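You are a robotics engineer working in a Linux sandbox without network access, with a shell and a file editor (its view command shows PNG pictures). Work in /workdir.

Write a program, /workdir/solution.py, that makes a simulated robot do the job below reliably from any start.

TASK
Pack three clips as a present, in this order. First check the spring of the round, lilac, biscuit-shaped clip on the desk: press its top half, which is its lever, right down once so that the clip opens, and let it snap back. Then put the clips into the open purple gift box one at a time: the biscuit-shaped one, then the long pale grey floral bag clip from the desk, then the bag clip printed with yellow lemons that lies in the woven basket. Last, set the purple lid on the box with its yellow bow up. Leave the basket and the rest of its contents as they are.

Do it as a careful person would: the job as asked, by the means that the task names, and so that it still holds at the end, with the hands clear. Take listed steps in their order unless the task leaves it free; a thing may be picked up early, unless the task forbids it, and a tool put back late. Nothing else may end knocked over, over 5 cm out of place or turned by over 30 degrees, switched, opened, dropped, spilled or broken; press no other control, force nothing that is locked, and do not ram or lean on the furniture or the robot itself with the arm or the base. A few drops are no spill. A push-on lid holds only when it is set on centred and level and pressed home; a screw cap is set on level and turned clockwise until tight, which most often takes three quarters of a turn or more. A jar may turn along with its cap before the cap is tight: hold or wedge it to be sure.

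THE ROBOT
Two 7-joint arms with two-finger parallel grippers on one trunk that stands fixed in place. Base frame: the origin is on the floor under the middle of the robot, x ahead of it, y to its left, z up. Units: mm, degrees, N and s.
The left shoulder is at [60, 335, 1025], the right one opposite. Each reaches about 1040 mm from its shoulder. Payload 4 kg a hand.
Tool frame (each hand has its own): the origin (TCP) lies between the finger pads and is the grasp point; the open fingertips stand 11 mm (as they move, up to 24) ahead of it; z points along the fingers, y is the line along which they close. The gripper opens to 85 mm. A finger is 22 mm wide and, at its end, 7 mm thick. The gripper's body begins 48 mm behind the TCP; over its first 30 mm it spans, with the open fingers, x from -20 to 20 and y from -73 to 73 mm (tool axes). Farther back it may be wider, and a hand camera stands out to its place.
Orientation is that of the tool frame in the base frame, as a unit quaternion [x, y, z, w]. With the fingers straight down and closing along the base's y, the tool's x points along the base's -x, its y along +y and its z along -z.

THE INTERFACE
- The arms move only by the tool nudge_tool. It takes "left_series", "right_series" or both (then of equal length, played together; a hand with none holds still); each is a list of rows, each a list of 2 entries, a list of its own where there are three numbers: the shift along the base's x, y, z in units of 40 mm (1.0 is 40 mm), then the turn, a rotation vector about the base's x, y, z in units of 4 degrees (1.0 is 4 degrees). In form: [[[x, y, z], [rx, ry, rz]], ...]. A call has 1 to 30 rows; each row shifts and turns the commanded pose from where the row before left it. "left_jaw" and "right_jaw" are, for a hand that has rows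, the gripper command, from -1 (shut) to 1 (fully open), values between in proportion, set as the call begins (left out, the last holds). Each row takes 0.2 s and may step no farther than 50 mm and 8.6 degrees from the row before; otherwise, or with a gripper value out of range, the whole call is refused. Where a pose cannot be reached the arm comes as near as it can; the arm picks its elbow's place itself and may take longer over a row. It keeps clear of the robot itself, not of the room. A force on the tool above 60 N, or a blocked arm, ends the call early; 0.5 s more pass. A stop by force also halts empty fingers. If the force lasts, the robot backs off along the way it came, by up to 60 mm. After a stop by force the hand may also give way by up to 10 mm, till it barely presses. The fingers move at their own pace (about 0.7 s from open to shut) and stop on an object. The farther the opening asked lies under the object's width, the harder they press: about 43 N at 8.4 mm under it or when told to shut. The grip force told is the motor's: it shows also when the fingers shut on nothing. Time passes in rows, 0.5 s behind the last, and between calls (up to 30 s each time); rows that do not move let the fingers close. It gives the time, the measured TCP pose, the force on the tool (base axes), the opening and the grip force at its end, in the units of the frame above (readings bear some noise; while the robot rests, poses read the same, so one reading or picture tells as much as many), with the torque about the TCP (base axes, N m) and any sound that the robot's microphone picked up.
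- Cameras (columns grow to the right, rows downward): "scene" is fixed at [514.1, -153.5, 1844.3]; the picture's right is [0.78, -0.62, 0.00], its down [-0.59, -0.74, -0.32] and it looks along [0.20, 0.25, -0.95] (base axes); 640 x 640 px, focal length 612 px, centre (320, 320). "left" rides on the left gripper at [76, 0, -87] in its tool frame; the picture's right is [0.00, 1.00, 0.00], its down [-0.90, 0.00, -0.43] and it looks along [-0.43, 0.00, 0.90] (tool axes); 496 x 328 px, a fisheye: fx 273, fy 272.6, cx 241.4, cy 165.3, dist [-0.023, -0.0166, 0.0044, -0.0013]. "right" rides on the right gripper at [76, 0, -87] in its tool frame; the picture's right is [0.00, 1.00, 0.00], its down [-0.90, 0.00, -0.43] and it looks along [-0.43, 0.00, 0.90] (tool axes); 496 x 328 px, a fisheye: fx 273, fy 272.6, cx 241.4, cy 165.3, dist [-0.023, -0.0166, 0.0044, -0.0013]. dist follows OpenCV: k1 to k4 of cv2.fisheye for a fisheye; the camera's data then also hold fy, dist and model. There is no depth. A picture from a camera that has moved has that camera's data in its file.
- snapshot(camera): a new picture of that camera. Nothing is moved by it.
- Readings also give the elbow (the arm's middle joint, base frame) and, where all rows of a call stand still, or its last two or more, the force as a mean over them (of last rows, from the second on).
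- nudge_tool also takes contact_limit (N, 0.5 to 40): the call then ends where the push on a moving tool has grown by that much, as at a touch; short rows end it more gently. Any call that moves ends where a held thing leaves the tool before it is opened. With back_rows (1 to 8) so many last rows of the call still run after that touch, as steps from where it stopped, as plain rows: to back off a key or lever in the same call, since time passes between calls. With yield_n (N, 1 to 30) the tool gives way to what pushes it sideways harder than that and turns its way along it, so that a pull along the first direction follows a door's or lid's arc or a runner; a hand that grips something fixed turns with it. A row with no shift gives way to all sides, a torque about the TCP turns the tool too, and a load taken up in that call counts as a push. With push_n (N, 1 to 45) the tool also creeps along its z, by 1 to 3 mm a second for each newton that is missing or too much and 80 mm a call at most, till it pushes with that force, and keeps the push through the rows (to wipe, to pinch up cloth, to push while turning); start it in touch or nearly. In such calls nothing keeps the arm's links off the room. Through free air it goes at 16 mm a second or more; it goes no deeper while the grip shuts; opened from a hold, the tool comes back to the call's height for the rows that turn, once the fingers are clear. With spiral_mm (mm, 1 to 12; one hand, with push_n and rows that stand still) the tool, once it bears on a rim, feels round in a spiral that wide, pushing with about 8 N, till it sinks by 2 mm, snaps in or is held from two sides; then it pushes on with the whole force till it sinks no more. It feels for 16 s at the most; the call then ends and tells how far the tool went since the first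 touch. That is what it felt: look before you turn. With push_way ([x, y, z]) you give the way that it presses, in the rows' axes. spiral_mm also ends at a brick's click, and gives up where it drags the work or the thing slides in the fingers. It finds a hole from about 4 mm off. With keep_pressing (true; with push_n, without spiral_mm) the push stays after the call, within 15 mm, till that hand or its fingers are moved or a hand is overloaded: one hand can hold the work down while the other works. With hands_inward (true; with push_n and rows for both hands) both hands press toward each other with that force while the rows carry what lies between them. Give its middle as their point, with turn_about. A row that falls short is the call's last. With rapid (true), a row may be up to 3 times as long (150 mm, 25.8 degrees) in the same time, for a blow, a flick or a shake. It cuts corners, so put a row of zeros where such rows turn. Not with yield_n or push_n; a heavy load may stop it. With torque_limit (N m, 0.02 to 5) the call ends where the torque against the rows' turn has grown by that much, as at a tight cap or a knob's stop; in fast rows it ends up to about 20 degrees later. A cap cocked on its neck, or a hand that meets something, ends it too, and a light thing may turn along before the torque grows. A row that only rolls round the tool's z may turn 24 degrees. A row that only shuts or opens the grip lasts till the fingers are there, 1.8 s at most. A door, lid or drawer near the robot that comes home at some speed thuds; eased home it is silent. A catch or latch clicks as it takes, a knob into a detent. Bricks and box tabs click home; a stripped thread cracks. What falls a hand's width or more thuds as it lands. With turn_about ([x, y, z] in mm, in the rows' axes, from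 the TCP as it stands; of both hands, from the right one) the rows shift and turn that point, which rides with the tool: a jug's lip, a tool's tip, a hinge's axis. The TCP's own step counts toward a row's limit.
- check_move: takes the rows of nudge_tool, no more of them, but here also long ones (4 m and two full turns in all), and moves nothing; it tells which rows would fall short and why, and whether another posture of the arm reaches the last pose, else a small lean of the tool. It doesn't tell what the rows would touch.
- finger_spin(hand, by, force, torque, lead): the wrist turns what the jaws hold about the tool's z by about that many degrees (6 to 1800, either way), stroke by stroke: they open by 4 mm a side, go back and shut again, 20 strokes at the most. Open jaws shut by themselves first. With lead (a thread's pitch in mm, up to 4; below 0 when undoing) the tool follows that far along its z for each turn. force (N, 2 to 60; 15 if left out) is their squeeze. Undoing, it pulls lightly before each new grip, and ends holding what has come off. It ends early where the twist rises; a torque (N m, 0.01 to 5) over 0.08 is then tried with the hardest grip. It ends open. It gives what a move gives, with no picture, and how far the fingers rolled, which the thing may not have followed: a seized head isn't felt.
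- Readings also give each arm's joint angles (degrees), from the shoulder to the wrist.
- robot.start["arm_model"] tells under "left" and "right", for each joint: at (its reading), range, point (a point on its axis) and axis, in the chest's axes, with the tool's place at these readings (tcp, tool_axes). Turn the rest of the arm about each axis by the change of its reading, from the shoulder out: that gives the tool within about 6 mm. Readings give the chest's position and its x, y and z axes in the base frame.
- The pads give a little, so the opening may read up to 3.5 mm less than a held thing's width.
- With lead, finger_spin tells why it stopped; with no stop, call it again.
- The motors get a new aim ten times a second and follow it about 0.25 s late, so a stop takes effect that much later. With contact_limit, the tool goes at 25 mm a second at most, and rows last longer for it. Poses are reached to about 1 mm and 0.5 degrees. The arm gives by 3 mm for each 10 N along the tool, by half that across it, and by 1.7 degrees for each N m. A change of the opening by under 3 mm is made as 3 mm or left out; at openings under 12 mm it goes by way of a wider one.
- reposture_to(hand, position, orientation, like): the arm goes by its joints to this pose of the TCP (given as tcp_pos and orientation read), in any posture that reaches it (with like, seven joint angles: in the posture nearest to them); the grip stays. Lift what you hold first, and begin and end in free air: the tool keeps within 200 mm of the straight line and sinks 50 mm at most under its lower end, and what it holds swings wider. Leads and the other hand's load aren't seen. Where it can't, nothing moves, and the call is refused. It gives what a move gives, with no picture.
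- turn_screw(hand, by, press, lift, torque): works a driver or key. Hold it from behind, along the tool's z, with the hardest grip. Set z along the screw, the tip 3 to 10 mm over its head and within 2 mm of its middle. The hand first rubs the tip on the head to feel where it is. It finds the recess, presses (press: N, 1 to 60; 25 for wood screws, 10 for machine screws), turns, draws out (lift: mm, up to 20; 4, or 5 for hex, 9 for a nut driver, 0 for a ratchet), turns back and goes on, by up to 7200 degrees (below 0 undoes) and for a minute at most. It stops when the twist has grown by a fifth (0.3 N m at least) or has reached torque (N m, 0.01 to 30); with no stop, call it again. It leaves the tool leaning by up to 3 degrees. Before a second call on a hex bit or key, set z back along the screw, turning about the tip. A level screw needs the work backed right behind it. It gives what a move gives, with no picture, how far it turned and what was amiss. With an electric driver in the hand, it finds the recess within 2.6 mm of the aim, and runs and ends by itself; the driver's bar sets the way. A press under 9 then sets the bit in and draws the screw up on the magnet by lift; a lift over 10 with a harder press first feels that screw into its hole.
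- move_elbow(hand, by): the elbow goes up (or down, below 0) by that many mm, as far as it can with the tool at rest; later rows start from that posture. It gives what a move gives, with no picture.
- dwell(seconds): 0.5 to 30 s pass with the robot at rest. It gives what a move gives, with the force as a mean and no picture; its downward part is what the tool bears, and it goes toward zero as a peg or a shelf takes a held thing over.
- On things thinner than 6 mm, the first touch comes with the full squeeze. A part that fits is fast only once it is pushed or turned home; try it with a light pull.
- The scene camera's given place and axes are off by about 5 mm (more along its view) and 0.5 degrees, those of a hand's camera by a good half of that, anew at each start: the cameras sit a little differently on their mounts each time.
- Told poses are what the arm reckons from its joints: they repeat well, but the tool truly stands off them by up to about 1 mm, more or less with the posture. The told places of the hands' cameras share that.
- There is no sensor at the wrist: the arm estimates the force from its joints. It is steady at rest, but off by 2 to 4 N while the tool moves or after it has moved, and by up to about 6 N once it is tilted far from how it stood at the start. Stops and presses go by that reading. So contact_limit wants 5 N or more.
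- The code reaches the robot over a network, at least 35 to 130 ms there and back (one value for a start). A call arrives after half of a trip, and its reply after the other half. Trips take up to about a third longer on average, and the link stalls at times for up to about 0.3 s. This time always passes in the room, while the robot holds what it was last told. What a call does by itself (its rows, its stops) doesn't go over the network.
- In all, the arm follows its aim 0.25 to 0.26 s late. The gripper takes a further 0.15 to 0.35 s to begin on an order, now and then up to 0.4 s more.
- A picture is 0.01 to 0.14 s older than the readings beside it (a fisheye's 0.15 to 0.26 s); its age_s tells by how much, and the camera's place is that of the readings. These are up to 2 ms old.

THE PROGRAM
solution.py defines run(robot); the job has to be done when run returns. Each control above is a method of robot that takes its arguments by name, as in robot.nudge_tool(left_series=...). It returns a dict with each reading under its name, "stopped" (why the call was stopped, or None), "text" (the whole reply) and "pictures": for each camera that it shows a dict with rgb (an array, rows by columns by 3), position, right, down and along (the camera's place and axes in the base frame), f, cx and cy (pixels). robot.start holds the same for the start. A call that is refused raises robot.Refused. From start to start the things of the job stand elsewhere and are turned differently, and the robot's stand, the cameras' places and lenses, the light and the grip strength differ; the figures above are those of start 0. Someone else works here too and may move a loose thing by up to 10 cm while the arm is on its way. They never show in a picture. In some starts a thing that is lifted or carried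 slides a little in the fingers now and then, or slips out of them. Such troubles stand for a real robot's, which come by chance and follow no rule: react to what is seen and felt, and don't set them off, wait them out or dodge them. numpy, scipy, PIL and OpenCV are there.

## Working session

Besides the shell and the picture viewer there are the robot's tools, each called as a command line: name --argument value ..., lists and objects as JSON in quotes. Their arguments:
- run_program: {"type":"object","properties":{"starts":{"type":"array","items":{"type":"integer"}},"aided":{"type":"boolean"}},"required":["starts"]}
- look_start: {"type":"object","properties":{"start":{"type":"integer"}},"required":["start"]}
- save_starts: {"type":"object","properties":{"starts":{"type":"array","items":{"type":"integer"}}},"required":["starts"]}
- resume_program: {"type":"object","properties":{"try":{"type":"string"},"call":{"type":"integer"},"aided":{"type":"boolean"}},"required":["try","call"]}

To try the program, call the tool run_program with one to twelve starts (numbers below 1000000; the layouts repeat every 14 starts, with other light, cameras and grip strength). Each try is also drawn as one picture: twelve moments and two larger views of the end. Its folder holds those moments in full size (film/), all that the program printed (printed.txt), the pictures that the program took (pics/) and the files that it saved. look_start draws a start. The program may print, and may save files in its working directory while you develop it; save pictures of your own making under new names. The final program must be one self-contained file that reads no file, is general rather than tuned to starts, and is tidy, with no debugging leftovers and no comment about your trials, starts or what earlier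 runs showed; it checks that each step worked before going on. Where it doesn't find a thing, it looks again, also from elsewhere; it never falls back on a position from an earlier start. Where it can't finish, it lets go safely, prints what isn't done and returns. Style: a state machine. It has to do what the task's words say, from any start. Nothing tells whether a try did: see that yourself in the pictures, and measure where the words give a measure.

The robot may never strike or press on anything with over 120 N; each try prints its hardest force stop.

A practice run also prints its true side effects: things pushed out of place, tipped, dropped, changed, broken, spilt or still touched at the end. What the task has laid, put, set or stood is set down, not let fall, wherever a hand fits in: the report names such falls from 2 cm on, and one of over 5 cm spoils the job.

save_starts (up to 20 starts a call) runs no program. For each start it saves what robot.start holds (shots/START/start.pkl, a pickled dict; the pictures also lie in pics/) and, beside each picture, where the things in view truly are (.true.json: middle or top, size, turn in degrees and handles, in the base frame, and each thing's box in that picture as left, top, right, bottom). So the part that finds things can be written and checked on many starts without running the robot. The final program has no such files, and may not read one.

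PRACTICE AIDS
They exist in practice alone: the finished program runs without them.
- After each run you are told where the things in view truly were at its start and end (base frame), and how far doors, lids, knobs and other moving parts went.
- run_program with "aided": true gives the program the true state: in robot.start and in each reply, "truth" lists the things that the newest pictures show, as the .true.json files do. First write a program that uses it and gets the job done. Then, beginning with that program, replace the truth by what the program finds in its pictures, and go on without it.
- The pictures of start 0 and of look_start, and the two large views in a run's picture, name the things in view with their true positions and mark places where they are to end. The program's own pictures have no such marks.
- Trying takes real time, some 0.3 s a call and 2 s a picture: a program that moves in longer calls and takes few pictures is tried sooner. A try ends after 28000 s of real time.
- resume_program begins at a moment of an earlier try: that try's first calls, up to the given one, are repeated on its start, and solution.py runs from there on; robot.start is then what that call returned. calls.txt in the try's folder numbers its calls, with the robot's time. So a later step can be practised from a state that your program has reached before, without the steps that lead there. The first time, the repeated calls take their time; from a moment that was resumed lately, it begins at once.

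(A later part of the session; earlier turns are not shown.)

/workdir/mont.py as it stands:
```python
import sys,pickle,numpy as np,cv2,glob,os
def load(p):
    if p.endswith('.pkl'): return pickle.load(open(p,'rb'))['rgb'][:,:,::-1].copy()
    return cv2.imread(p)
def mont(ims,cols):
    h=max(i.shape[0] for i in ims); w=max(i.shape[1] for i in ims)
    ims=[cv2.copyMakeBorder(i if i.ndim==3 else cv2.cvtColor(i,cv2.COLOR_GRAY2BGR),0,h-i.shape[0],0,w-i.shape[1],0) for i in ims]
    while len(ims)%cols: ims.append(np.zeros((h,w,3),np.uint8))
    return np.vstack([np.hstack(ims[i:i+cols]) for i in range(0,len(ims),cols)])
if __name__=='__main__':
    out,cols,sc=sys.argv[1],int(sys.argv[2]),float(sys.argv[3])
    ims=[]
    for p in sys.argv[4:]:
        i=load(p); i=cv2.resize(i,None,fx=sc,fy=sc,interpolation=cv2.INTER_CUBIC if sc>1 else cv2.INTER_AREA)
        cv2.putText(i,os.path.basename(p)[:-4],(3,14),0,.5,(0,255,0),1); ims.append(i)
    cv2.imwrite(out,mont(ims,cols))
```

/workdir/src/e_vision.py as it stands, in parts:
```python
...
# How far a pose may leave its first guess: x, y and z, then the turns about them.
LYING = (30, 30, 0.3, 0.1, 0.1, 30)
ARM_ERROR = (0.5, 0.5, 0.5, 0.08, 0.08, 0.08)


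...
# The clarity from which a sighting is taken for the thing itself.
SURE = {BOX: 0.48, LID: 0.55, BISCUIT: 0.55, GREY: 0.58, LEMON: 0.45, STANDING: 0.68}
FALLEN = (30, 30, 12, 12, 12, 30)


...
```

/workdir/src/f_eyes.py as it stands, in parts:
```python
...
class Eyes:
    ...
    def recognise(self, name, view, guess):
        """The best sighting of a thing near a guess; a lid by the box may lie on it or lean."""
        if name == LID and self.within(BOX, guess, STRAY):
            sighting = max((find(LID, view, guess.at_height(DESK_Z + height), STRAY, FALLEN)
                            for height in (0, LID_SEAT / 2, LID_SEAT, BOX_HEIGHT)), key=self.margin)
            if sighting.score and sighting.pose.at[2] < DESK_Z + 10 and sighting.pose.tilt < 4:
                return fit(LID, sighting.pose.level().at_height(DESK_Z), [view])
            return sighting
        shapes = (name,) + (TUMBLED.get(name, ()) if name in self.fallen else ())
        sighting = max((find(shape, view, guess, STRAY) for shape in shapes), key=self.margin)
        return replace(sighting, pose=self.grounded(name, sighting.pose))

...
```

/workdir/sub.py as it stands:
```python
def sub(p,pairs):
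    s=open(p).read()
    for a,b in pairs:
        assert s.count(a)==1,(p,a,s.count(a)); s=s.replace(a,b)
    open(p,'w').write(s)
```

View /workdir/tmp/rp.png

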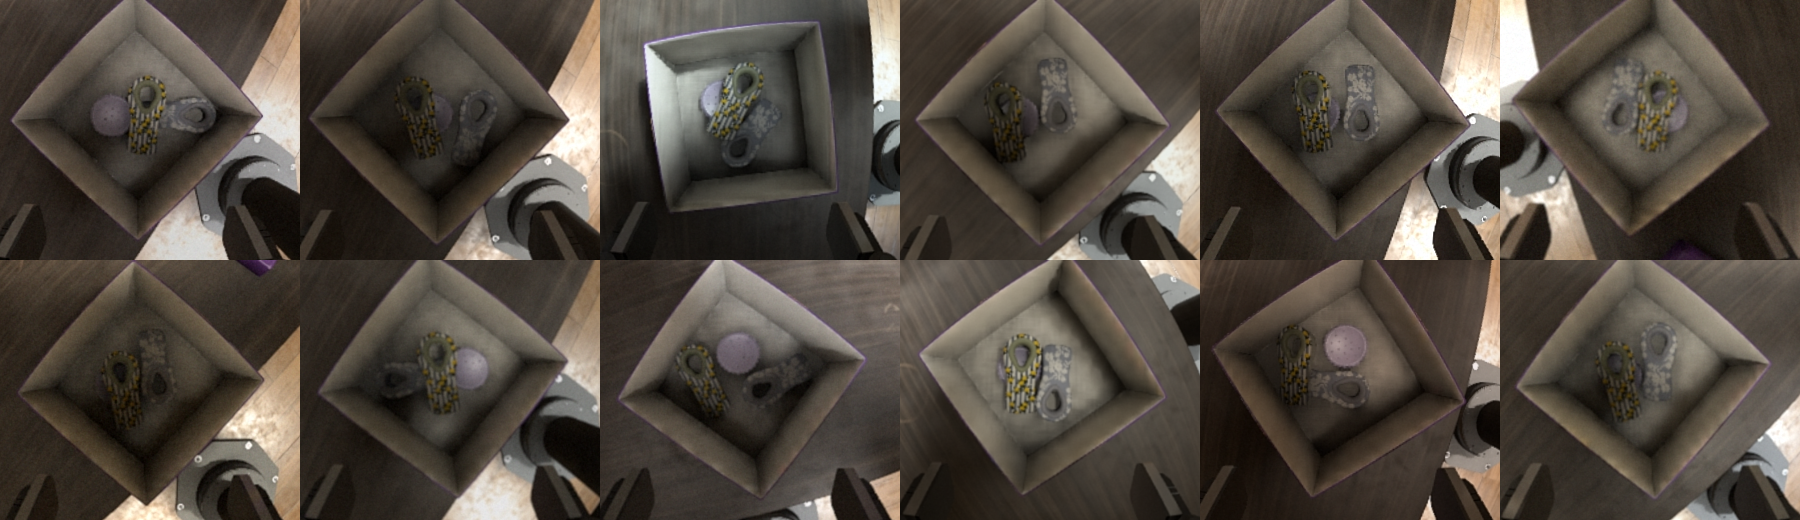

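```bash
cd /workdir && cp solution.py tmp/sol021.py && cat > tmp/e.py <<'E'
from sub import sub
sub('src/e_vision.py',[("""STANDING: 0.68}
FALLEN = (30, 30, 12, 12, 12, 30)
""","""STANDING: 0.68}
"""),
("""LYING = (30, 30, 0.3, 0.1, 0.1, 30)
""","""LYING = (30, 30, 0.3, 0.1, 0.1, 30)
LEANING = (30, 30, 12, 12, 12, 30)
""")])
sub('src/f_eyes.py',[("STRAY, FALLEN)","STRAY, LEANING)")])
E
PYTHONPATH=. python tmp/e.py; grep -c FALLEN src/*.py | tr '\n' ' '; ./mk.sh pure; awk 'length>100' solution.py; grep -nE "open\(|pickle|truth|import " solution.py; grep -n -B2 -A1 "^# -----" solution.py | cut -c1-50 | head -40; python -c "import solution"; cp solution.py tmp/pure022.py
```

```text
src/a_head.py:0 src/b_geom.py:0 src/c_plan.py:0 src/d_arms.py:0 src/e_vision.py:0 src/f_eyes.py:0 src/g_job.py:0 1714 solution.py
10:import math
11:from dataclasses import dataclass, replace
12:from enum import Enum, auto
13:from itertools import chain, product
15:import cv2
16:import numpy as np
17:from scipy.spatial.transform import Rotation
62-
63-
64:# ---------------------------------------------
65-
--
303-
304-
305:# --------------------------------------------
306-
--
571-
572-
573:# --------------------------------------------
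574-
--
743-
744-
745:# --------------------------------------------
746-
--
1121-
1122-
1123:# -------------------------------------------
1124-
--
1363-
1364-
1365:# -------------------------------------------
1366-
```

run_program --starts '[160,161,162,163,164,165,166,167,168,169,170,171]'

```text
start 160: the program ran to its end; ended at 243 s after 131 calls; force stops 0; side effects: none; picture: runs/022_start160/film.png
truly, at the start (base frame, mm): biscuit clip lever middle [665.0, 96.0, 770.0], turned to -0.0 degrees (shut 0.0, open 16.0); biscuit shaped clip middle [664.0, 96.0, 764.0], turned -51.0 degrees; gift box middle [707.0, -166.0, 808.0], turned -107.0 degrees; grey floral bag clip middle [848.0, -184.0, 765.0], turned -26.0 degrees; lemon print bag clip middle [880.0, 283.0, 775.0], turned -69.0 degrees; box lid middle [699.0, -495.0, 786.0], turned 135.0 degrees
truly, at the end (base frame, mm): biscuit clip lever middle [696.0, -142.0, 774.0], turned to -0.0 degrees (shut 0.0, open 16.0); gift box middle [707.0, -166.0, 808.0], turned -108.0 degrees; grey floral bag clip middle [723.0, -202.0, 769.0], turned -155.0 degrees; lemon print bag clip middle [731.0, -150.0, 778.0], turned -137.0 degrees; box lid middle [708.0, -166.0, 857.0], turned 161.0 degrees
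truly, parts that move: biscuit clip lever turns from 0 (shut) to 16 (open) degrees: -0 at the start, -0 to 16 on the way, -0 at the end; grey floral bag clip lever turns from 0 (shut) to 20 (open) degrees: -0 at the start, -0 to -0 on the way, -0 at the end; label maker power key slides from 0 (shut) to 2 (open) mm: -0 at the start, -0 to -0 on the way, -0 at the end; label maker print key slides from 0 (shut) to 2 (open) mm: -0 at the start, -0 to -0 on the way, -0 at the end; label maker space key slides from 0 (shut) to 2 (open) mm: -0 at the start, -0 to -0 on the way, -0 at the end; label maker delete key slides from 0 (shut) to 2 (open) mm: -0 at the start, -0 to -0 on the way, -0 at the end; top right drawer cabinet drawer slides from 0 (shut) to 315 (open) mm: 0 at the start, 0 to 0 on the way, 0 at the end; label maker letter Z key slides from 0 (shut) to 2 (open) mm: -0 at the start, -0 to -0 on the way, -0 at the end
Done: press the biscuit clip's lever
Done: put the biscuit clip in the box
Done: put the grey floral clip in the box
Done: put the lemon clip in the box
Done: set the lid on the box

start 161: the program ran to its end; ended at 252 s after 133 calls; force stops 0; side effects: none; picture: runs/022_start161/film.png
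truly, at the start (base frame, mm): biscuit clip lever middle [487.0, 140.0, 770.0], turned to -0.0 degrees (shut 0.0, open 16.0); biscuit shaped clip middle [487.0, 139.0, 764.0], turned 13.0 degrees; gift box middle [534.0, -63.0, 808.0], turned 80.0 degrees; grey floral bag clip middle [684.0, -137.0, 765.0], turned -103.0 degrees; lemon print bag clip middle [780.0, 333.0, 775.0], turned -69.0 degrees; box lid middle [500.0, -260.0, 786.0], turned 117.0 degrees; grey floral bag clip lever middle [681.0, -137.0, 772.0], turned to -0.0 degrees (shut 0.0, open 20.0)
truly, at the end (base frame, mm): biscuit clip lever middle [581.0, 8.0, 774.0], turned to -0.0 degrees (shut 0.0, open 16.0); gift box middle [594.0, -12.0, 808.0], turned 78.0 degrees; box lid middle [594.0, -11.0, 857.0], turned -13.0 degrees; floral pocket mirror middle [741.0, 455.0, 765.0], turned -130.0 degrees
truly, parts that move: biscuit clip lever turns from 0 (shut) to 16 (open) degrees: -0 at the start, -0 to 16 on the way, -0 at the end; grey floral bag clip lever turns from 0 (shut) to 20 (open) degrees: -0 at the start, -0 to -0 on the way, -0 at the end; top right drawer cabinet drawer slides from 0 (shut) to 315 (open) mm: 0 at the start, 0 to 0 on the way, 0 at the end; label maker power key slides from 0 (shut) to 2 (open) mm: -0 at the start, -0 to -0 on the way, -0 at the end; label maker print key slides from 0 (shut) to 2 (open) mm: -0 at the start, -0 to -0 on the way, -0 at the end; label maker space key slides from 0 (shut) to 2 (open) mm: -0 at the start, -0 to -0 on the way, -0 at the end; label maker letter Z key slides from 0 (shut) to 2 (open) mm: -0 at the start, -0 to -0 on the way, -0 at the end; lemon print bag clip lever turns from 0 (shut) to 20 (open) degrees: -0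 at the start, -0 to -0 on the way, -0 at the end
Setback in CALIBRATE: the gift box has been moved
Done: press the biscuit clip's lever
Done: put the biscuit clip in the box
Done: put the grey floral clip in the box
Done: put the lemon clip in the box
Done: set the lid on the box

start 162: the program ran to its end; ended at 236 s after 129 calls; force stops 0; side effects: none; picture: runs/022_start162/film.png
truly, at the start (base frame, mm): biscuit clip lever middle [557.0, 115.0, 770.0], turned to -0.0 degrees (shut 0.0, open 16.0); gift box middle [541.0, -23.0, 808.0], turned 166.0 degrees; grey floral bag clip middle [804.0, -186.0, 765.0], turned -142.0 degrees; lemon print bag clip middle [830.0, 283.0, 775.0], turned -69.0 degrees; box lid middle [731.0, -527.0, 786.0], turned 102.0 degrees
truly, at the end (base frame, mm): biscuit clip lever middle [555.0, -42.0, 774.0], turned to -0.0 degrees (shut 0.0, open 16.0); gift box middle [541.0, -23.0, 808.0], turned 166.0 degrees; grey floral bag clip middle [568.0, 2.0, 769.0], turned -72.0 degrees; lemon print bag clip middle [528.0, -7.0, 776.0], turned -48.0 degrees; box lid middle [542.0, -24.0, 857.0], turned -14.0 degrees
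truly, parts that move: biscuit clip lever turns from 0 (shut) to 16 (open) degrees: -0 at the start, -0 to 16 on the way, -0 at the end; grey floral bag clip lever turns from 0 (shut) to 20 (open) degrees: -0 at the start, -0 to -0 on the way, -0 at the end; lemon print bag clip lever turns from 0 (shut) to 20 (open) degrees: -0 at the start, -0 to -0 on the way, -0 at the end; correction tape supply reel turns from 0 (shut) to 360 (open) degrees: -0 at the start, -0 to -0 on the way, -0 at the end; label maker power key slides from 0 (shut) to 2 (open) mm: -0 at the start, -0 to -0 on the way, -0 at the end; label maker print key slides from 0 (shut) to 2 (open) mm: -0 at the start, -0 to -0 on the way, -0 at the end; label maker space key slides from 0 (shut) to 2 (open) mm: -0 at the start, -0 to -0 on the way, -0 at the end; label maker delete key slides from 0 (shut) to 2 (open) mm: -0 at the start, -0 to -0 on the way, -0 at the end
Done: press the biscuit clip's lever
Done: put the biscuit clip in the box
Done: put the grey floral clip in the box
Done: put the lemon clip in the box
Done: set the lid on the box

start 163: the program ran to its end; ended at 230 s after 124 calls; force stops 0; side effects: none; picture: runs/022_start163/film.png
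truly, at the start (base frame, mm): biscuit clip lever middle [569.0, 25.0, 770.0], turned to -0.0 degrees (shut 0.0, open 16.0); biscuit shaped clip middle [569.0, 26.0, 764.0], turned 139.0 degrees; gift box middle [546.0, -128.0, 808.0], turned -16.0 degrees; grey floral bag clip middle [830.0, -219.0, 765.0], turned 71.0 degrees; lemon print bag clip middle [830.0, 233.0, 775.0], turned -69.0 degrees; box lid middle [731.0, -503.0, 786.0], turned -142.0 degrees
truly, at the end (base frame, mm): biscuit clip lever middle [565.0, -116.0, 774.0], turned to -0.0 degrees (shut 0.0, open 16.0); gift box middle [546.0, -128.0, 808.0], turned -16.0 degrees; box lid middle [546.0, -128.0, 857.0], turned 163.0 degrees; grey floral bag clip lever middle [525.0, -121.0, 776.0], turned to -0.0 degrees (shut 0.0, open 20.0); lemon print bag clip lever middle [564.0, -109.0, 789.0], turned to -0.0 degrees (shut 0.0, open 20.0)
truly, parts that move: biscuit clip lever turns from 0 (shut) to 16 (open) degrees: -0 at the start, -0 to 16 on the way, -0 at the end; grey floral bag clip lever turns from 0 (shut) to 20 (open) degrees: -0 at the start, -0 to -0 on the way, -0 at the end; lemon print bag clip lever turns from 0 (shut) to 20 (open) degrees: -0 at the start, -0 to -0 on the way, -0 at the end; correction tape supply reel turns from 0 (shut) to 360 (open) degrees: -0 at the start, -0 to -0 on the way, -0 at the end; label maker power key slides from 0 (shut) to 2 (open) mm: -0 at the start, -0 to -0 on the way, -0 at the end; label maker print key slides from 0 (shut) to 2 (open) mm: -0 at the start, -0 to -0 on the way, -0 at the end; label maker space key slides from 0 (shut) to 2 (open) mm: -0 at the start, -0 to -0 on the way, -0 at the end; label maker letter Z key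 slides from 0 (shut) to 2 (open) mm: -0 at the start, -0 to -0 on the way, -0 at the end
Done: press the biscuit clip's lever
Done: put the biscuit clip in the box
Done: put the grey floral clip in the box
Done: put the lemon clip in the box
Done: set the lid on the box

start 164: the program ran to its end; ended at 232 s after 130 calls; force stops 0; side effects: none; picture: runs/022_start164/film.png
truly, at the start (base frame, mm): biscuit clip lever middle [715.0, 64.0, 770.0], turned to -0.0 degrees (shut 0.0, open 16.0); gift box middle [661.0, -145.0, 808.0], turned 97.0 degrees; grey floral bag clip middle [803.0, -176.0, 765.0], turned -60.0 degrees; lemon print bag clip middle [880.0, 283.0, 775.0], turned -69.0 degrees; box lid middle [635.0, -462.0, 786.0], turned 49.0 degrees
truly, at the end (base frame, mm): biscuit clip lever middle [681.0, -161.0, 774.0], turned to -0.0 degrees (shut 0.0, open 16.0); gift box middle [661.0, -145.0, 808.0], turned 97.0 degrees; box lid middle [661.0, -145.0, 857.0], turned 7.0 degrees
truly, parts that move: biscuit clip lever turns from 0 (shut) to 16 (open) degrees: -0 at the start, -0 to 16 on the way, -0 at the end; grey floral bag clip lever turns from 0 (shut) to 20 (open) degrees: -0 at the start, -0 to -0 on the way, -0 at the end; label maker power key slides from 0 (shut) to 2 (open) mm: -0 at the start, -0 to -0 on the way, -0 at the end; top right drawer cabinet drawer slides from 0 (shut) to 315 (open) mm: 0 at the start, 0 to 0 on the way, 0 at the end; label maker print key slides from 0 (shut) to 2 (open) mm: -0 at the start, -0 to -0 on the way, -0 at the end; label maker space key slides from 0 (shut) to 2 (open) mm: -0 at the start, -0 to -0 on the way, -0 at the end; label maker delete key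 slides from 0 (shut) to 2 (open) mm: -0 at the start, -0 to -0 on the way, -0 at the end; label maker letter Z key slides from 0 (shut) to 2 (open) mm: -0 at the start, -0 to -0 on the way, -0 at the end
Done: press the biscuit clip's lever
Done: put the biscuit clip in the box
Done: put the grey floral clip in the box
Done: put the lemon clip in the box
Done: set the lid on the box

start 165: the program ran to its end; ended at 541 s after 259 calls; force stops 0; side effects: none; picture: runs/022_start165/film.png
truly, at the start (base frame, mm): biscuit clip lever middle [685.0, 73.0, 770.0], turned to -0.0 degrees (shut 0.0, open 16.0); biscuit shaped clip middle [686.0, 73.0, 764.0], turned 104.0 degrees; gift box middle [578.0, -40.0, 808.0], turned 89.0 degrees; grey floral bag clip middle [762.0, -146.0, 765.0], turned -160.0 degrees; lemon print bag clip middle [830.0, 283.0, 775.0], turned -69.0 degrees; box lid middle [759.0, -377.0, 786.0], turned 11.0 degrees; long marker cap middle [821.0, 182.0, 775.0], turned 83.0 degrees; lemon print bag clip lever middle [828.0, 282.0, 781.0], turned to -0.0 degrees (shut 0.0, open 20.0)
truly, at the end (base frame, mm): gift box middle [578.0, -40.0, 808.0], turned 88.0 degrees; box lid middle [579.0, -41.0, 857.0], turned -3.0 degrees
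truly, parts that move: biscuit clip lever turns from 0 (shut) to 16 (open) degrees: -0 at the start, -0 to 16 on the way, -0 at the end; lemon print bag clip lever turns from 0 (shut) to 20 (open) degrees: -0 at the start, -0 to -0 on the way, -0 at the end; grey floral bag clip lever turns from 0 (shut) to 20 (open) degrees: -0 at the start, -0 to -0 on the way, -0 at the end; label maker power key slides from 0 (shut) to 2 (open) mm: -0 at the start, -0 to -0 on the way, -0 at the end; label maker print key slides from 0 (shut) to 2 (open) mm: -0 at the start, -0 to -0 on the way, -0 at the end; label maker space key slides from 0 (shut) to 2 (open) mm: -0 at the start, -0 to -0 on the way, -0 at the end; label maker letter Z key slides from 0 (shut) to 2 (open) mm: -0 at the start, -0 to -0 on the way, -0 at the end; label maker letter X key slides from 0 (shut) to 2 (open) mm: -0 at the start, -0 to -0 on the way, -0 at the end
Done: press the biscuit clip's lever
Done: put the biscuit clip in the box
Done: put the grey floral clip in the box
Setback in STOW: what the left hand held has slipped out
Setback in PICK: what the right hand held has slipped out
Done: put the lemon clip in the box
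Done: set the lid on the box

start 166: the program ran to its end; ended at 257 s after 144 calls; force stops 0; side effects: none; picture: runs/022_start166/film.png
truly, at the start (base frame, mm): biscuit clip lever middle [733.0, -20.0, 770.0], turned to -0.0 degrees (shut 0.0, open 16.0); biscuit shaped clip middle [734.0, -19.0, 764.0], turned 128.0 degrees; gift box middle [600.0, -64.0, 808.0], turned -123.0 degrees; grey floral bag clip middle [785.0, -194.0, 765.0], turned 64.0 degrees; lemon print bag clip middle [880.0, 283.0, 775.0], turned -69.0 degrees; box lid middle [766.0, -425.0, 786.0], turned 160.0 degrees
truly, at the end (base frame, mm): biscuit clip lever middle [637.0, -124.0, 774.0], turned to -0.0 degrees (shut 0.0, open 16.0); gift box middle [615.0, -127.0, 808.0], turned -124.0 degrees; lemon print bag clip middle [611.0, -106.0, 782.0], turned -65.0 degrees; box lid middle [616.0, -128.0, 857.0], turned -124.0 degrees; grey floral bag clip lever middle [597.0, -115.0, 776.0], turned to -0.0 degrees (shut 0.0, open 20.0); lemon print bag clip lever middle [609.0, -106.0, 789.0], turned to -0.0 degrees (shut 0.0, open 20.0)
truly, parts that move: biscuit clip lever turns from 0 (shut) to 16 (open) degrees: -0 at the start, -0 to 16 on the way, -0 at the end; grey floral bag clip lever turns from 0 (shut) to 20 (open) degrees: -0 at the start, -0 to -0 on the way, -0 at the end; top right drawer cabinet drawer slides from 0 (shut) to 315 (open) mm: 0 at the start, 0 to 0 on the way, 0 at the end; label maker power key slides from 0 (shut) to 2 (open) mm: -0 at the start, -0 to -0 on the way, -0 at the end; label maker print key slides from 0 (shut) to 2 (open) mm: -0 at the start, -0 to -0 on the way, -0 at the end; label maker space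 key slides from 0 (shut) to 2 (open) mm: -0 at the start, -0 to -0 on the way, -0 at the end; label maker delete key slides from 0 (shut) to 2 (open) mm: -0 at the start, -0 to -0 on the way, -0 at the end; embosser lever turns from -22 (shut) to 2 (open) degrees: -22 at the start, -22 to -22 on the way, -22 at the end
Setback in CALIBRATE: the gift box has been moved
Done: press the biscuit clip's lever
Done: put the biscuit clip in the box
Done: put the grey floral clip in the box
Done: put the lemon clip in the box
Done: set the lid on the box

start 167: the program ran to its end; ended at 230 s after 131 calls; force stops 0; side effects: none; picture: runs/022_start167/film.png
truly, at the start (base frame, mm): biscuit clip lever middle [480.0, 102.0, 770.0], turned to -0.0 degrees (shut 0.0, open 16.0); biscuit shaped clip middle [480.0, 103.0, 764.0], turned 166.0 degrees; gift box middle [504.0, -31.0, 808.0], turned -65.0 degrees; grey floral bag clip middle [735.0, -217.0, 765.0], turned 38.0 degrees; lemon print bag clip middle [780.0, 233.0, 775.0], turned -69.0 degrees; box lid middle [500.0, -275.0, 786.0], turned 39.0 degrees; grey floral bag clip lever middle [736.0, -219.0, 772.0], turned to -0.0 degrees (shut 0.0, open 20.0)
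truly, at the end (base frame, mm): biscuit clip lever middle [523.0, -38.0, 774.0], turned to -0.0 degrees (shut 0.0, open 16.0); gift box middle [505.0, -31.0, 808.0], turned -66.0 degrees; box lid middle [506.0, -31.0, 857.0], turned 24.0 degrees; floral pocket mirror middle [741.0, 355.0, 765.0], turned -130.0 degrees
truly, parts that move: biscuit clip lever turns from 0 (shut) to 16 (open) degrees: -0 at the start, -0 to 16 on the way, -0 at the end; grey floral bag clip lever turns from 0 (shut) to 20 (open) degrees: -0 at the start, -0 to -0 on the way, -0 at the end; lemon print bag clip lever turns from 0 (shut) to 20 (open) degrees: -0 at the start, -0 to -0 on the way, -0 at the end; correction tape supply reel turns from 0 (shut) to 360 (open) degrees: -0 at the start, -0 to -0 on the way, -0 at the end; label maker power key slides from 0 (shut) to 2 (open) mm: -0 at the start, -0 to -0 on the way, -0 at the end; label maker print key slides from 0 (shut) to 2 (open) mm: -0 at the start, -0 to -0 on the way, -0 at the end; label maker space key slides from 0 (shut) to 2 (open) mm: -0 at the start, -0 to -0 on the way, -0 at the end; label maker delete key slides from 0 (shut) to 2 (open) mm: -0 at the start, -0 to -0 on the way, -0 at the end
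Done: press the biscuit clip's lever
Done: put the biscuit clip in the box
Done: put the grey floral clip in the box
Done: put the lemon clip in the box
Done: set the lid on the box

start 168: the program ran to its end; ended at 233 s after 127 calls; force stops 0; side effects: none; picture: runs/022_start168/film.png
truly, at the start (base frame, mm): biscuit clip lever middle [608.0, 132.0, 770.0], turned to -0.0 degrees (shut 0.0, open 16.0); biscuit shaped clip middle [609.0, 132.0, 764.0], turned 114.0 degrees; gift box middle [681.0, -85.0, 808.0], turned 3.0 degrees; grey floral bag clip middle [889.0, -149.0, 765.0], turned 103.0 degrees; lemon print bag clip middle [880.0, 333.0, 775.0], turned -69.0 degrees; box lid middle [667.0, -306.0, 786.0], turned -77.0 degrees
truly, at the end (base frame, mm): biscuit clip lever middle [699.0, -101.0, 774.0], turned to -0.0 degrees (shut 0.0, open 16.0); gift box middle [682.0, -84.0, 808.0], turned 2.0 degrees; box lid middle [682.0, -85.0, 857.0], turned -179.0 degrees
truly, parts that move: biscuit clip lever turns from 0 (shut) to 16 (open) degrees: -0 at the start, -0 to 16 on the way, -0 at the end; grey floral bag clip lever turns from 0 (shut) to 20 (open) degrees: -0 at the start, -0 to -0 on the way, -0 at the end; label maker power key slides from 0 (shut) to 2 (open) mm: -0 at the start, -0 to -0 on the way, -0 at the end; label maker print key slides from 0 (shut) to 2 (open) mm: -0 at the start, -0 to -0 on the way, -0 at the end; top right drawer cabinet drawer slides from 0 (shut) to 315 (open) mm: 0 at the start, 0 to 0 on the way, 0 at the end; label maker space key slides from 0 (shut) to 2 (open) mm: -0 at the start, -0 to -0 on the way, -0 at the end; label maker delete key slides from 0 (shut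) to 2 (open) mm: -0 at the start, -0 to -0 on the way, -0 at the end; label maker letter L key slides from 0 (shut) to 2 (open) mm: -0 at the start, -0 to -0 on the way, -0 at the end
Done: press the biscuit clip's lever
Setback in STOW: the biscuit clip has slipped out
Done: put the biscuit clip in the box
Done: put the grey floral clip in the box
Done: put the lemon clip in the box
Done: set the lid on the box

start 169: the program ran to its end; ended at 239 s after 135 calls; force stops 0; side effects: none; picture: runs/022_start169/film.png
truly, at the start (base frame, mm): biscuit clip lever middle [618.0, 125.0, 770.0], turned to -0.0 degrees (shut 0.0, open 16.0); gift box middle [495.0, 35.0, 808.0], turned -7.0 degrees; grey floral bag clip middle [776.0, -86.0, 765.0], turned -163.0 degrees; lemon print bag clip middle [780.0, 333.0, 775.0], turned -69.0 degrees; box lid middle [571.0, -292.0, 786.0], turned -166.0 degrees
truly, at the end (base frame, mm): biscuit clip lever middle [552.0, -23.0, 774.0], turned to -0.0 degrees (shut 0.0, open 16.0); gift box middle [532.0, -39.0, 808.0], turned -8.0 degrees; grey floral bag clip middle [509.0, -55.0, 775.0], turned 129.0 degrees; box lid middle [533.0, -38.0, 857.0], turned 172.0 degrees; floral pocket mirror middle [741.0, 455.0, 765.0], turned -130.0 degrees
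truly, parts that move: biscuit clip lever turns from 0 (shut) to 16 (open) degrees: -0 at the start, -0 to 16 on the way, -0 at the end; grey floral bag clip lever turns from 0 (shut) to 20 (open) degrees: -0 at the start, -0 to -0 on the way, -0 at the end; top right drawer cabinet drawer slides from 0 (shut) to 315 (open) mm: 0 at the start, 0 to 0 on the way, 0 at the end; label maker power key slides from 0 (shut) to 2 (open) mm: -0 at the start, -0 to -0 on the way, -0 at the end; label maker print key slides from 0 (shut) to 2 (open) mm: -0 at the start, -0 to -0 on the way, -0 at the end; label maker space key slides from 0 (shut) to 2 (open) mm: -0 at the start, -0 to -0 on the way, -0 at the end; label maker delete key slides from 0 (shut) to 2 (open) mm: -0 at the start, -0 to -0 on the way, -0 at the end; lemon print bag clip lever turns from 0 (shut) to 20 (open) degrees: -0 at the start, -0 to -0 on the way, -0 at the end
Setback in CALIBRATE: the gift box has been moved
Done: press the biscuit clip's lever
Done: put the biscuit clip in the box
Done: put the grey floral clip in the box
Done: put the lemon clip in the box
Done: set the lid on the box

start 170: the program ran to its end; ended at 264 s after 141 calls; force stops 0; side effects: none; picture: runs/022_start170/film.png
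truly, at the start (base frame, mm): biscuit clip lever middle [714.0, 95.0, 770.0], turned to -0.0 degrees (shut 0.0, open 16.0); gift box middle [668.0, -56.0, 808.0], turned 39.0 degrees; grey floral bag clip middle [810.0, -78.0, 765.0], turned -167.0 degrees; lemon print bag clip middle [880.0, 333.0, 775.0], turned -69.0 degrees; box lid middle [787.0, -449.0, 786.0], turned -14.0 degrees
truly, at the end (base frame, mm): biscuit clip lever middle [689.0, -57.0, 774.0], turned to -0.0 degrees (shut 0.0, open 16.0); gift box middle [668.0, -56.0, 808.0], turned 39.0 degrees; lemon print bag clip middle [699.0, -59.0, 781.0], turned -176.0 degrees; box lid middle [668.0, -57.0, 857.0], turned 38.0 degrees
truly, parts that move: biscuit clip lever turns from 0 (shut) to 16 (open) degrees: -0 at the start, -0 to 16 on the way, -0 at the end; grey floral bag clip lever turns from 0 (shut) to 20 (open) degrees: -0 at the start, -0 to -0 on the way, -0 at the end; top right drawer cabinet drawer slides from 0 (shut) to 315 (open) mm: 0 at the start, 0 to 0 on the way, 0 at the end; label maker power key slides from 0 (shut) to 2 (open) mm: -0 at the start, -0 to -0 on the way, -0 at the end; label maker print key slides from 0 (shut) to 2 (open) mm: -0 at the start, -0 to -0 on the way, -0 at the end; label maker space key slides from 0 (shut) to 2 (open) mm: -0 at the start, -0 to -0 on the way, -0 at the end; label maker delete key slides from 0 (shut) to 2 (open) mm: -0 at the start, -0 to -0 on the way, -0 at the end; label maker letter V key slides from 0 (shut) to 2 (open) mm: -0 at the start, -0 to -0 on the way, -0 at the end
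Done: press the biscuit clip's lever
Done: put the biscuit clip in the box
Setback in PICK: what the right hand held has slipped out
Done: put the grey floral clip in the box
Done: put the lemon clip in the box
Done: set the lid on the box

start 171: the program ran to its end; ended at 238 s after 131 calls; force stops 0; side effects: none; picture: runs/022_start171/film.png
truly, at the start (base frame, mm): biscuit clip lever middle [487.0, 104.0, 770.0], turned to -0.0 degrees (shut 0.0, open 16.0); biscuit shaped clip middle [487.0, 103.0, 764.0], turned 28.0 degrees; gift box middle [574.0, -87.0, 808.0], turned 5.0 degrees; grey floral bag clip middle [742.0, -176.0, 765.0], turned -124.0 degrees; lemon print bag clip middle [780.0, 233.0, 775.0], turned -69.0 degrees; box lid middle [487.0, -324.0, 786.0], turned -30.0 degrees
truly, at the end (base frame, mm): biscuit clip lever middle [557.0, -73.0, 774.0], turned to -0.0 degrees (shut 0.0, open 16.0); gift box middle [574.0, -87.0, 808.0], turned 5.0 degrees; grey floral bag clip middle [600.0, -73.0, 769.0], turned -18.0 degrees; lemon print bag clip middle [587.0, -101.0, 777.0], turned -38.0 degrees; box lid middle [574.0, -87.0, 857.0], turned 5.0 degrees; floral pocket mirror middle [741.0, 355.0, 765.0], turned -130.0 degrees; lemon print bag clip lever middle [585.0, -104.0, 783.0], turned to -0.0 degrees (shut 0.0, open 20.0)
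truly, parts that move: biscuit clip lever turns from 0 (shut) to 16 (open) degrees: -0 at the start, -0 to 16 on the way, -0 at the end; grey floral bag clip lever turns from 0 (shut) to 20 (open) degrees: -0 at the start, -0 to -0 on the way, -0 at the end; lemon print bag clip lever turns from 0 (shut) to 20 (open) degrees: -0 at the start, -0 to -0 on the way, -0 at the end; label maker power key slides from 0 (shut) to 2 (open) mm: -0 at the start, -0 to -0 on the way, -0 at the end; label maker print key slides from 0 (shut) to 2 (open) mm: -0 at the start, -0 to -0 on the way, -0 at the end; correction tape supply reel turns from 0 (shut) to 360 (open) degrees: -0 at the start, -0 to -0 on the way, 0 at the end; label maker space key slides from 0 (shut) to 2 (open) mm: -0 at the start, -0 to -0 on the way, -0 at the end; label maker delete key slides from 0 (shut) to 2 (open) mm: -0 at the start, -0 to -0 on the way, -0 at the end
Done: press the biscuit clip's lever
Done: put the biscuit clip in the box
Done: put the grey floral clip in the box
Done: put the lemon clip in the box
Done: set the lid on the box
```

```bash
cd /workdir && cat > purebox.py <<'E'
import sys,glob,json,cv2,numpy as np
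from mont import mont
ims=[];ends=[]
for run in sorted(glob.glob(f'runs/{sys.argv[1]}_*')):
    F=[f for f in sorted(glob.glob(run+'/pics/*.json')) if 'scene' not in f and 'true' not in f]
    P=[np.array(json.load(open(f))['position']) for f in F]
    k=[i for i,p in enumerate(P) if np.linalg.norm((p-P[-1])[:2])<15 and abs(p[2]-1040)<8][-1]
    for lst,i in((ims,k),(ends,-1)):
        im=cv2.imread(F[i][:-4]+'png').astype(float); im=(255*np.clip(im/np.percentile(im,99),0,1)**.75).astype(np.uint8)[10:240,120:370].copy()
        cv2.putText(im,run[-3:],(3,14),0,.5,(0,255,0)); lst.append(im)
cv2.imwrite('tmp/rp.png',mont(ims+ends,6))
E
python purebox.py 022
```

```text
(no output)
```

View /workdir/tmp/rp.png

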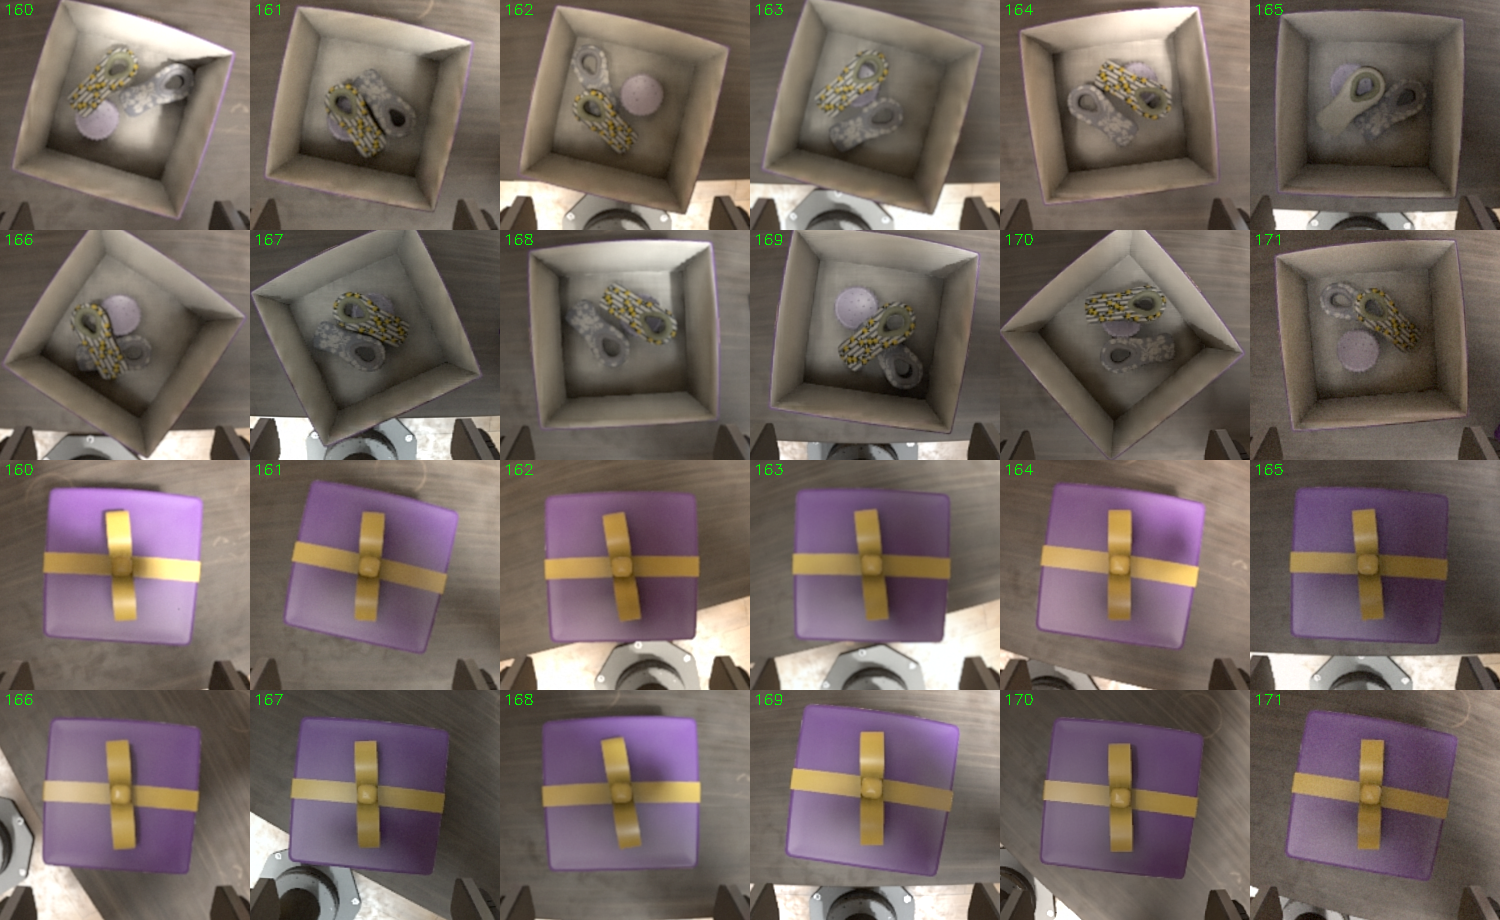

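View /workdir/runs/022_start165/film.png

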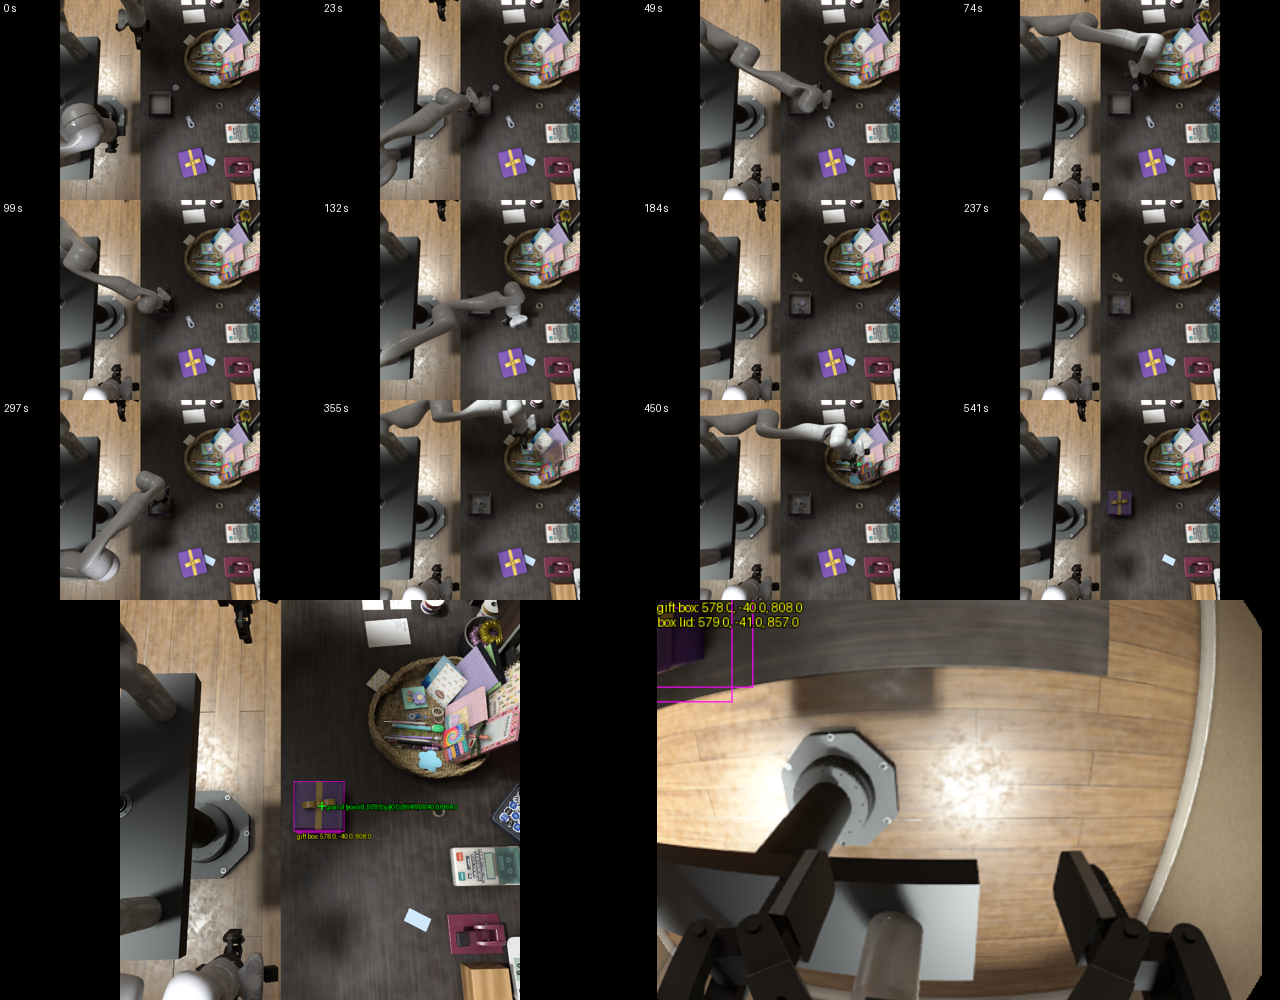

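```bash
cd /workdir && cmp solution.py tmp/pure022.py && echo same && wc -l solution.py && python3 -m py_compile solution.py && echo compiles && grep -nE "open\(|imread|pickle|json|truth|np\.load|imwrite|\.save\(" solution.py; grep -nE "^(import|from) " solution.py; grep -niE "#.*(start [0-9]|trial|run [0-9]|try [0-9]|debug)" solution.py
```

```text
same
1714 solution.py
compiles
10:import math
11:from dataclasses import dataclass, replace
12:from enum import Enum, auto
13:from itertools import chain, product
15:import cv2
16:import numpy as np
17:from scipy.spatial.transform import Rotation
```

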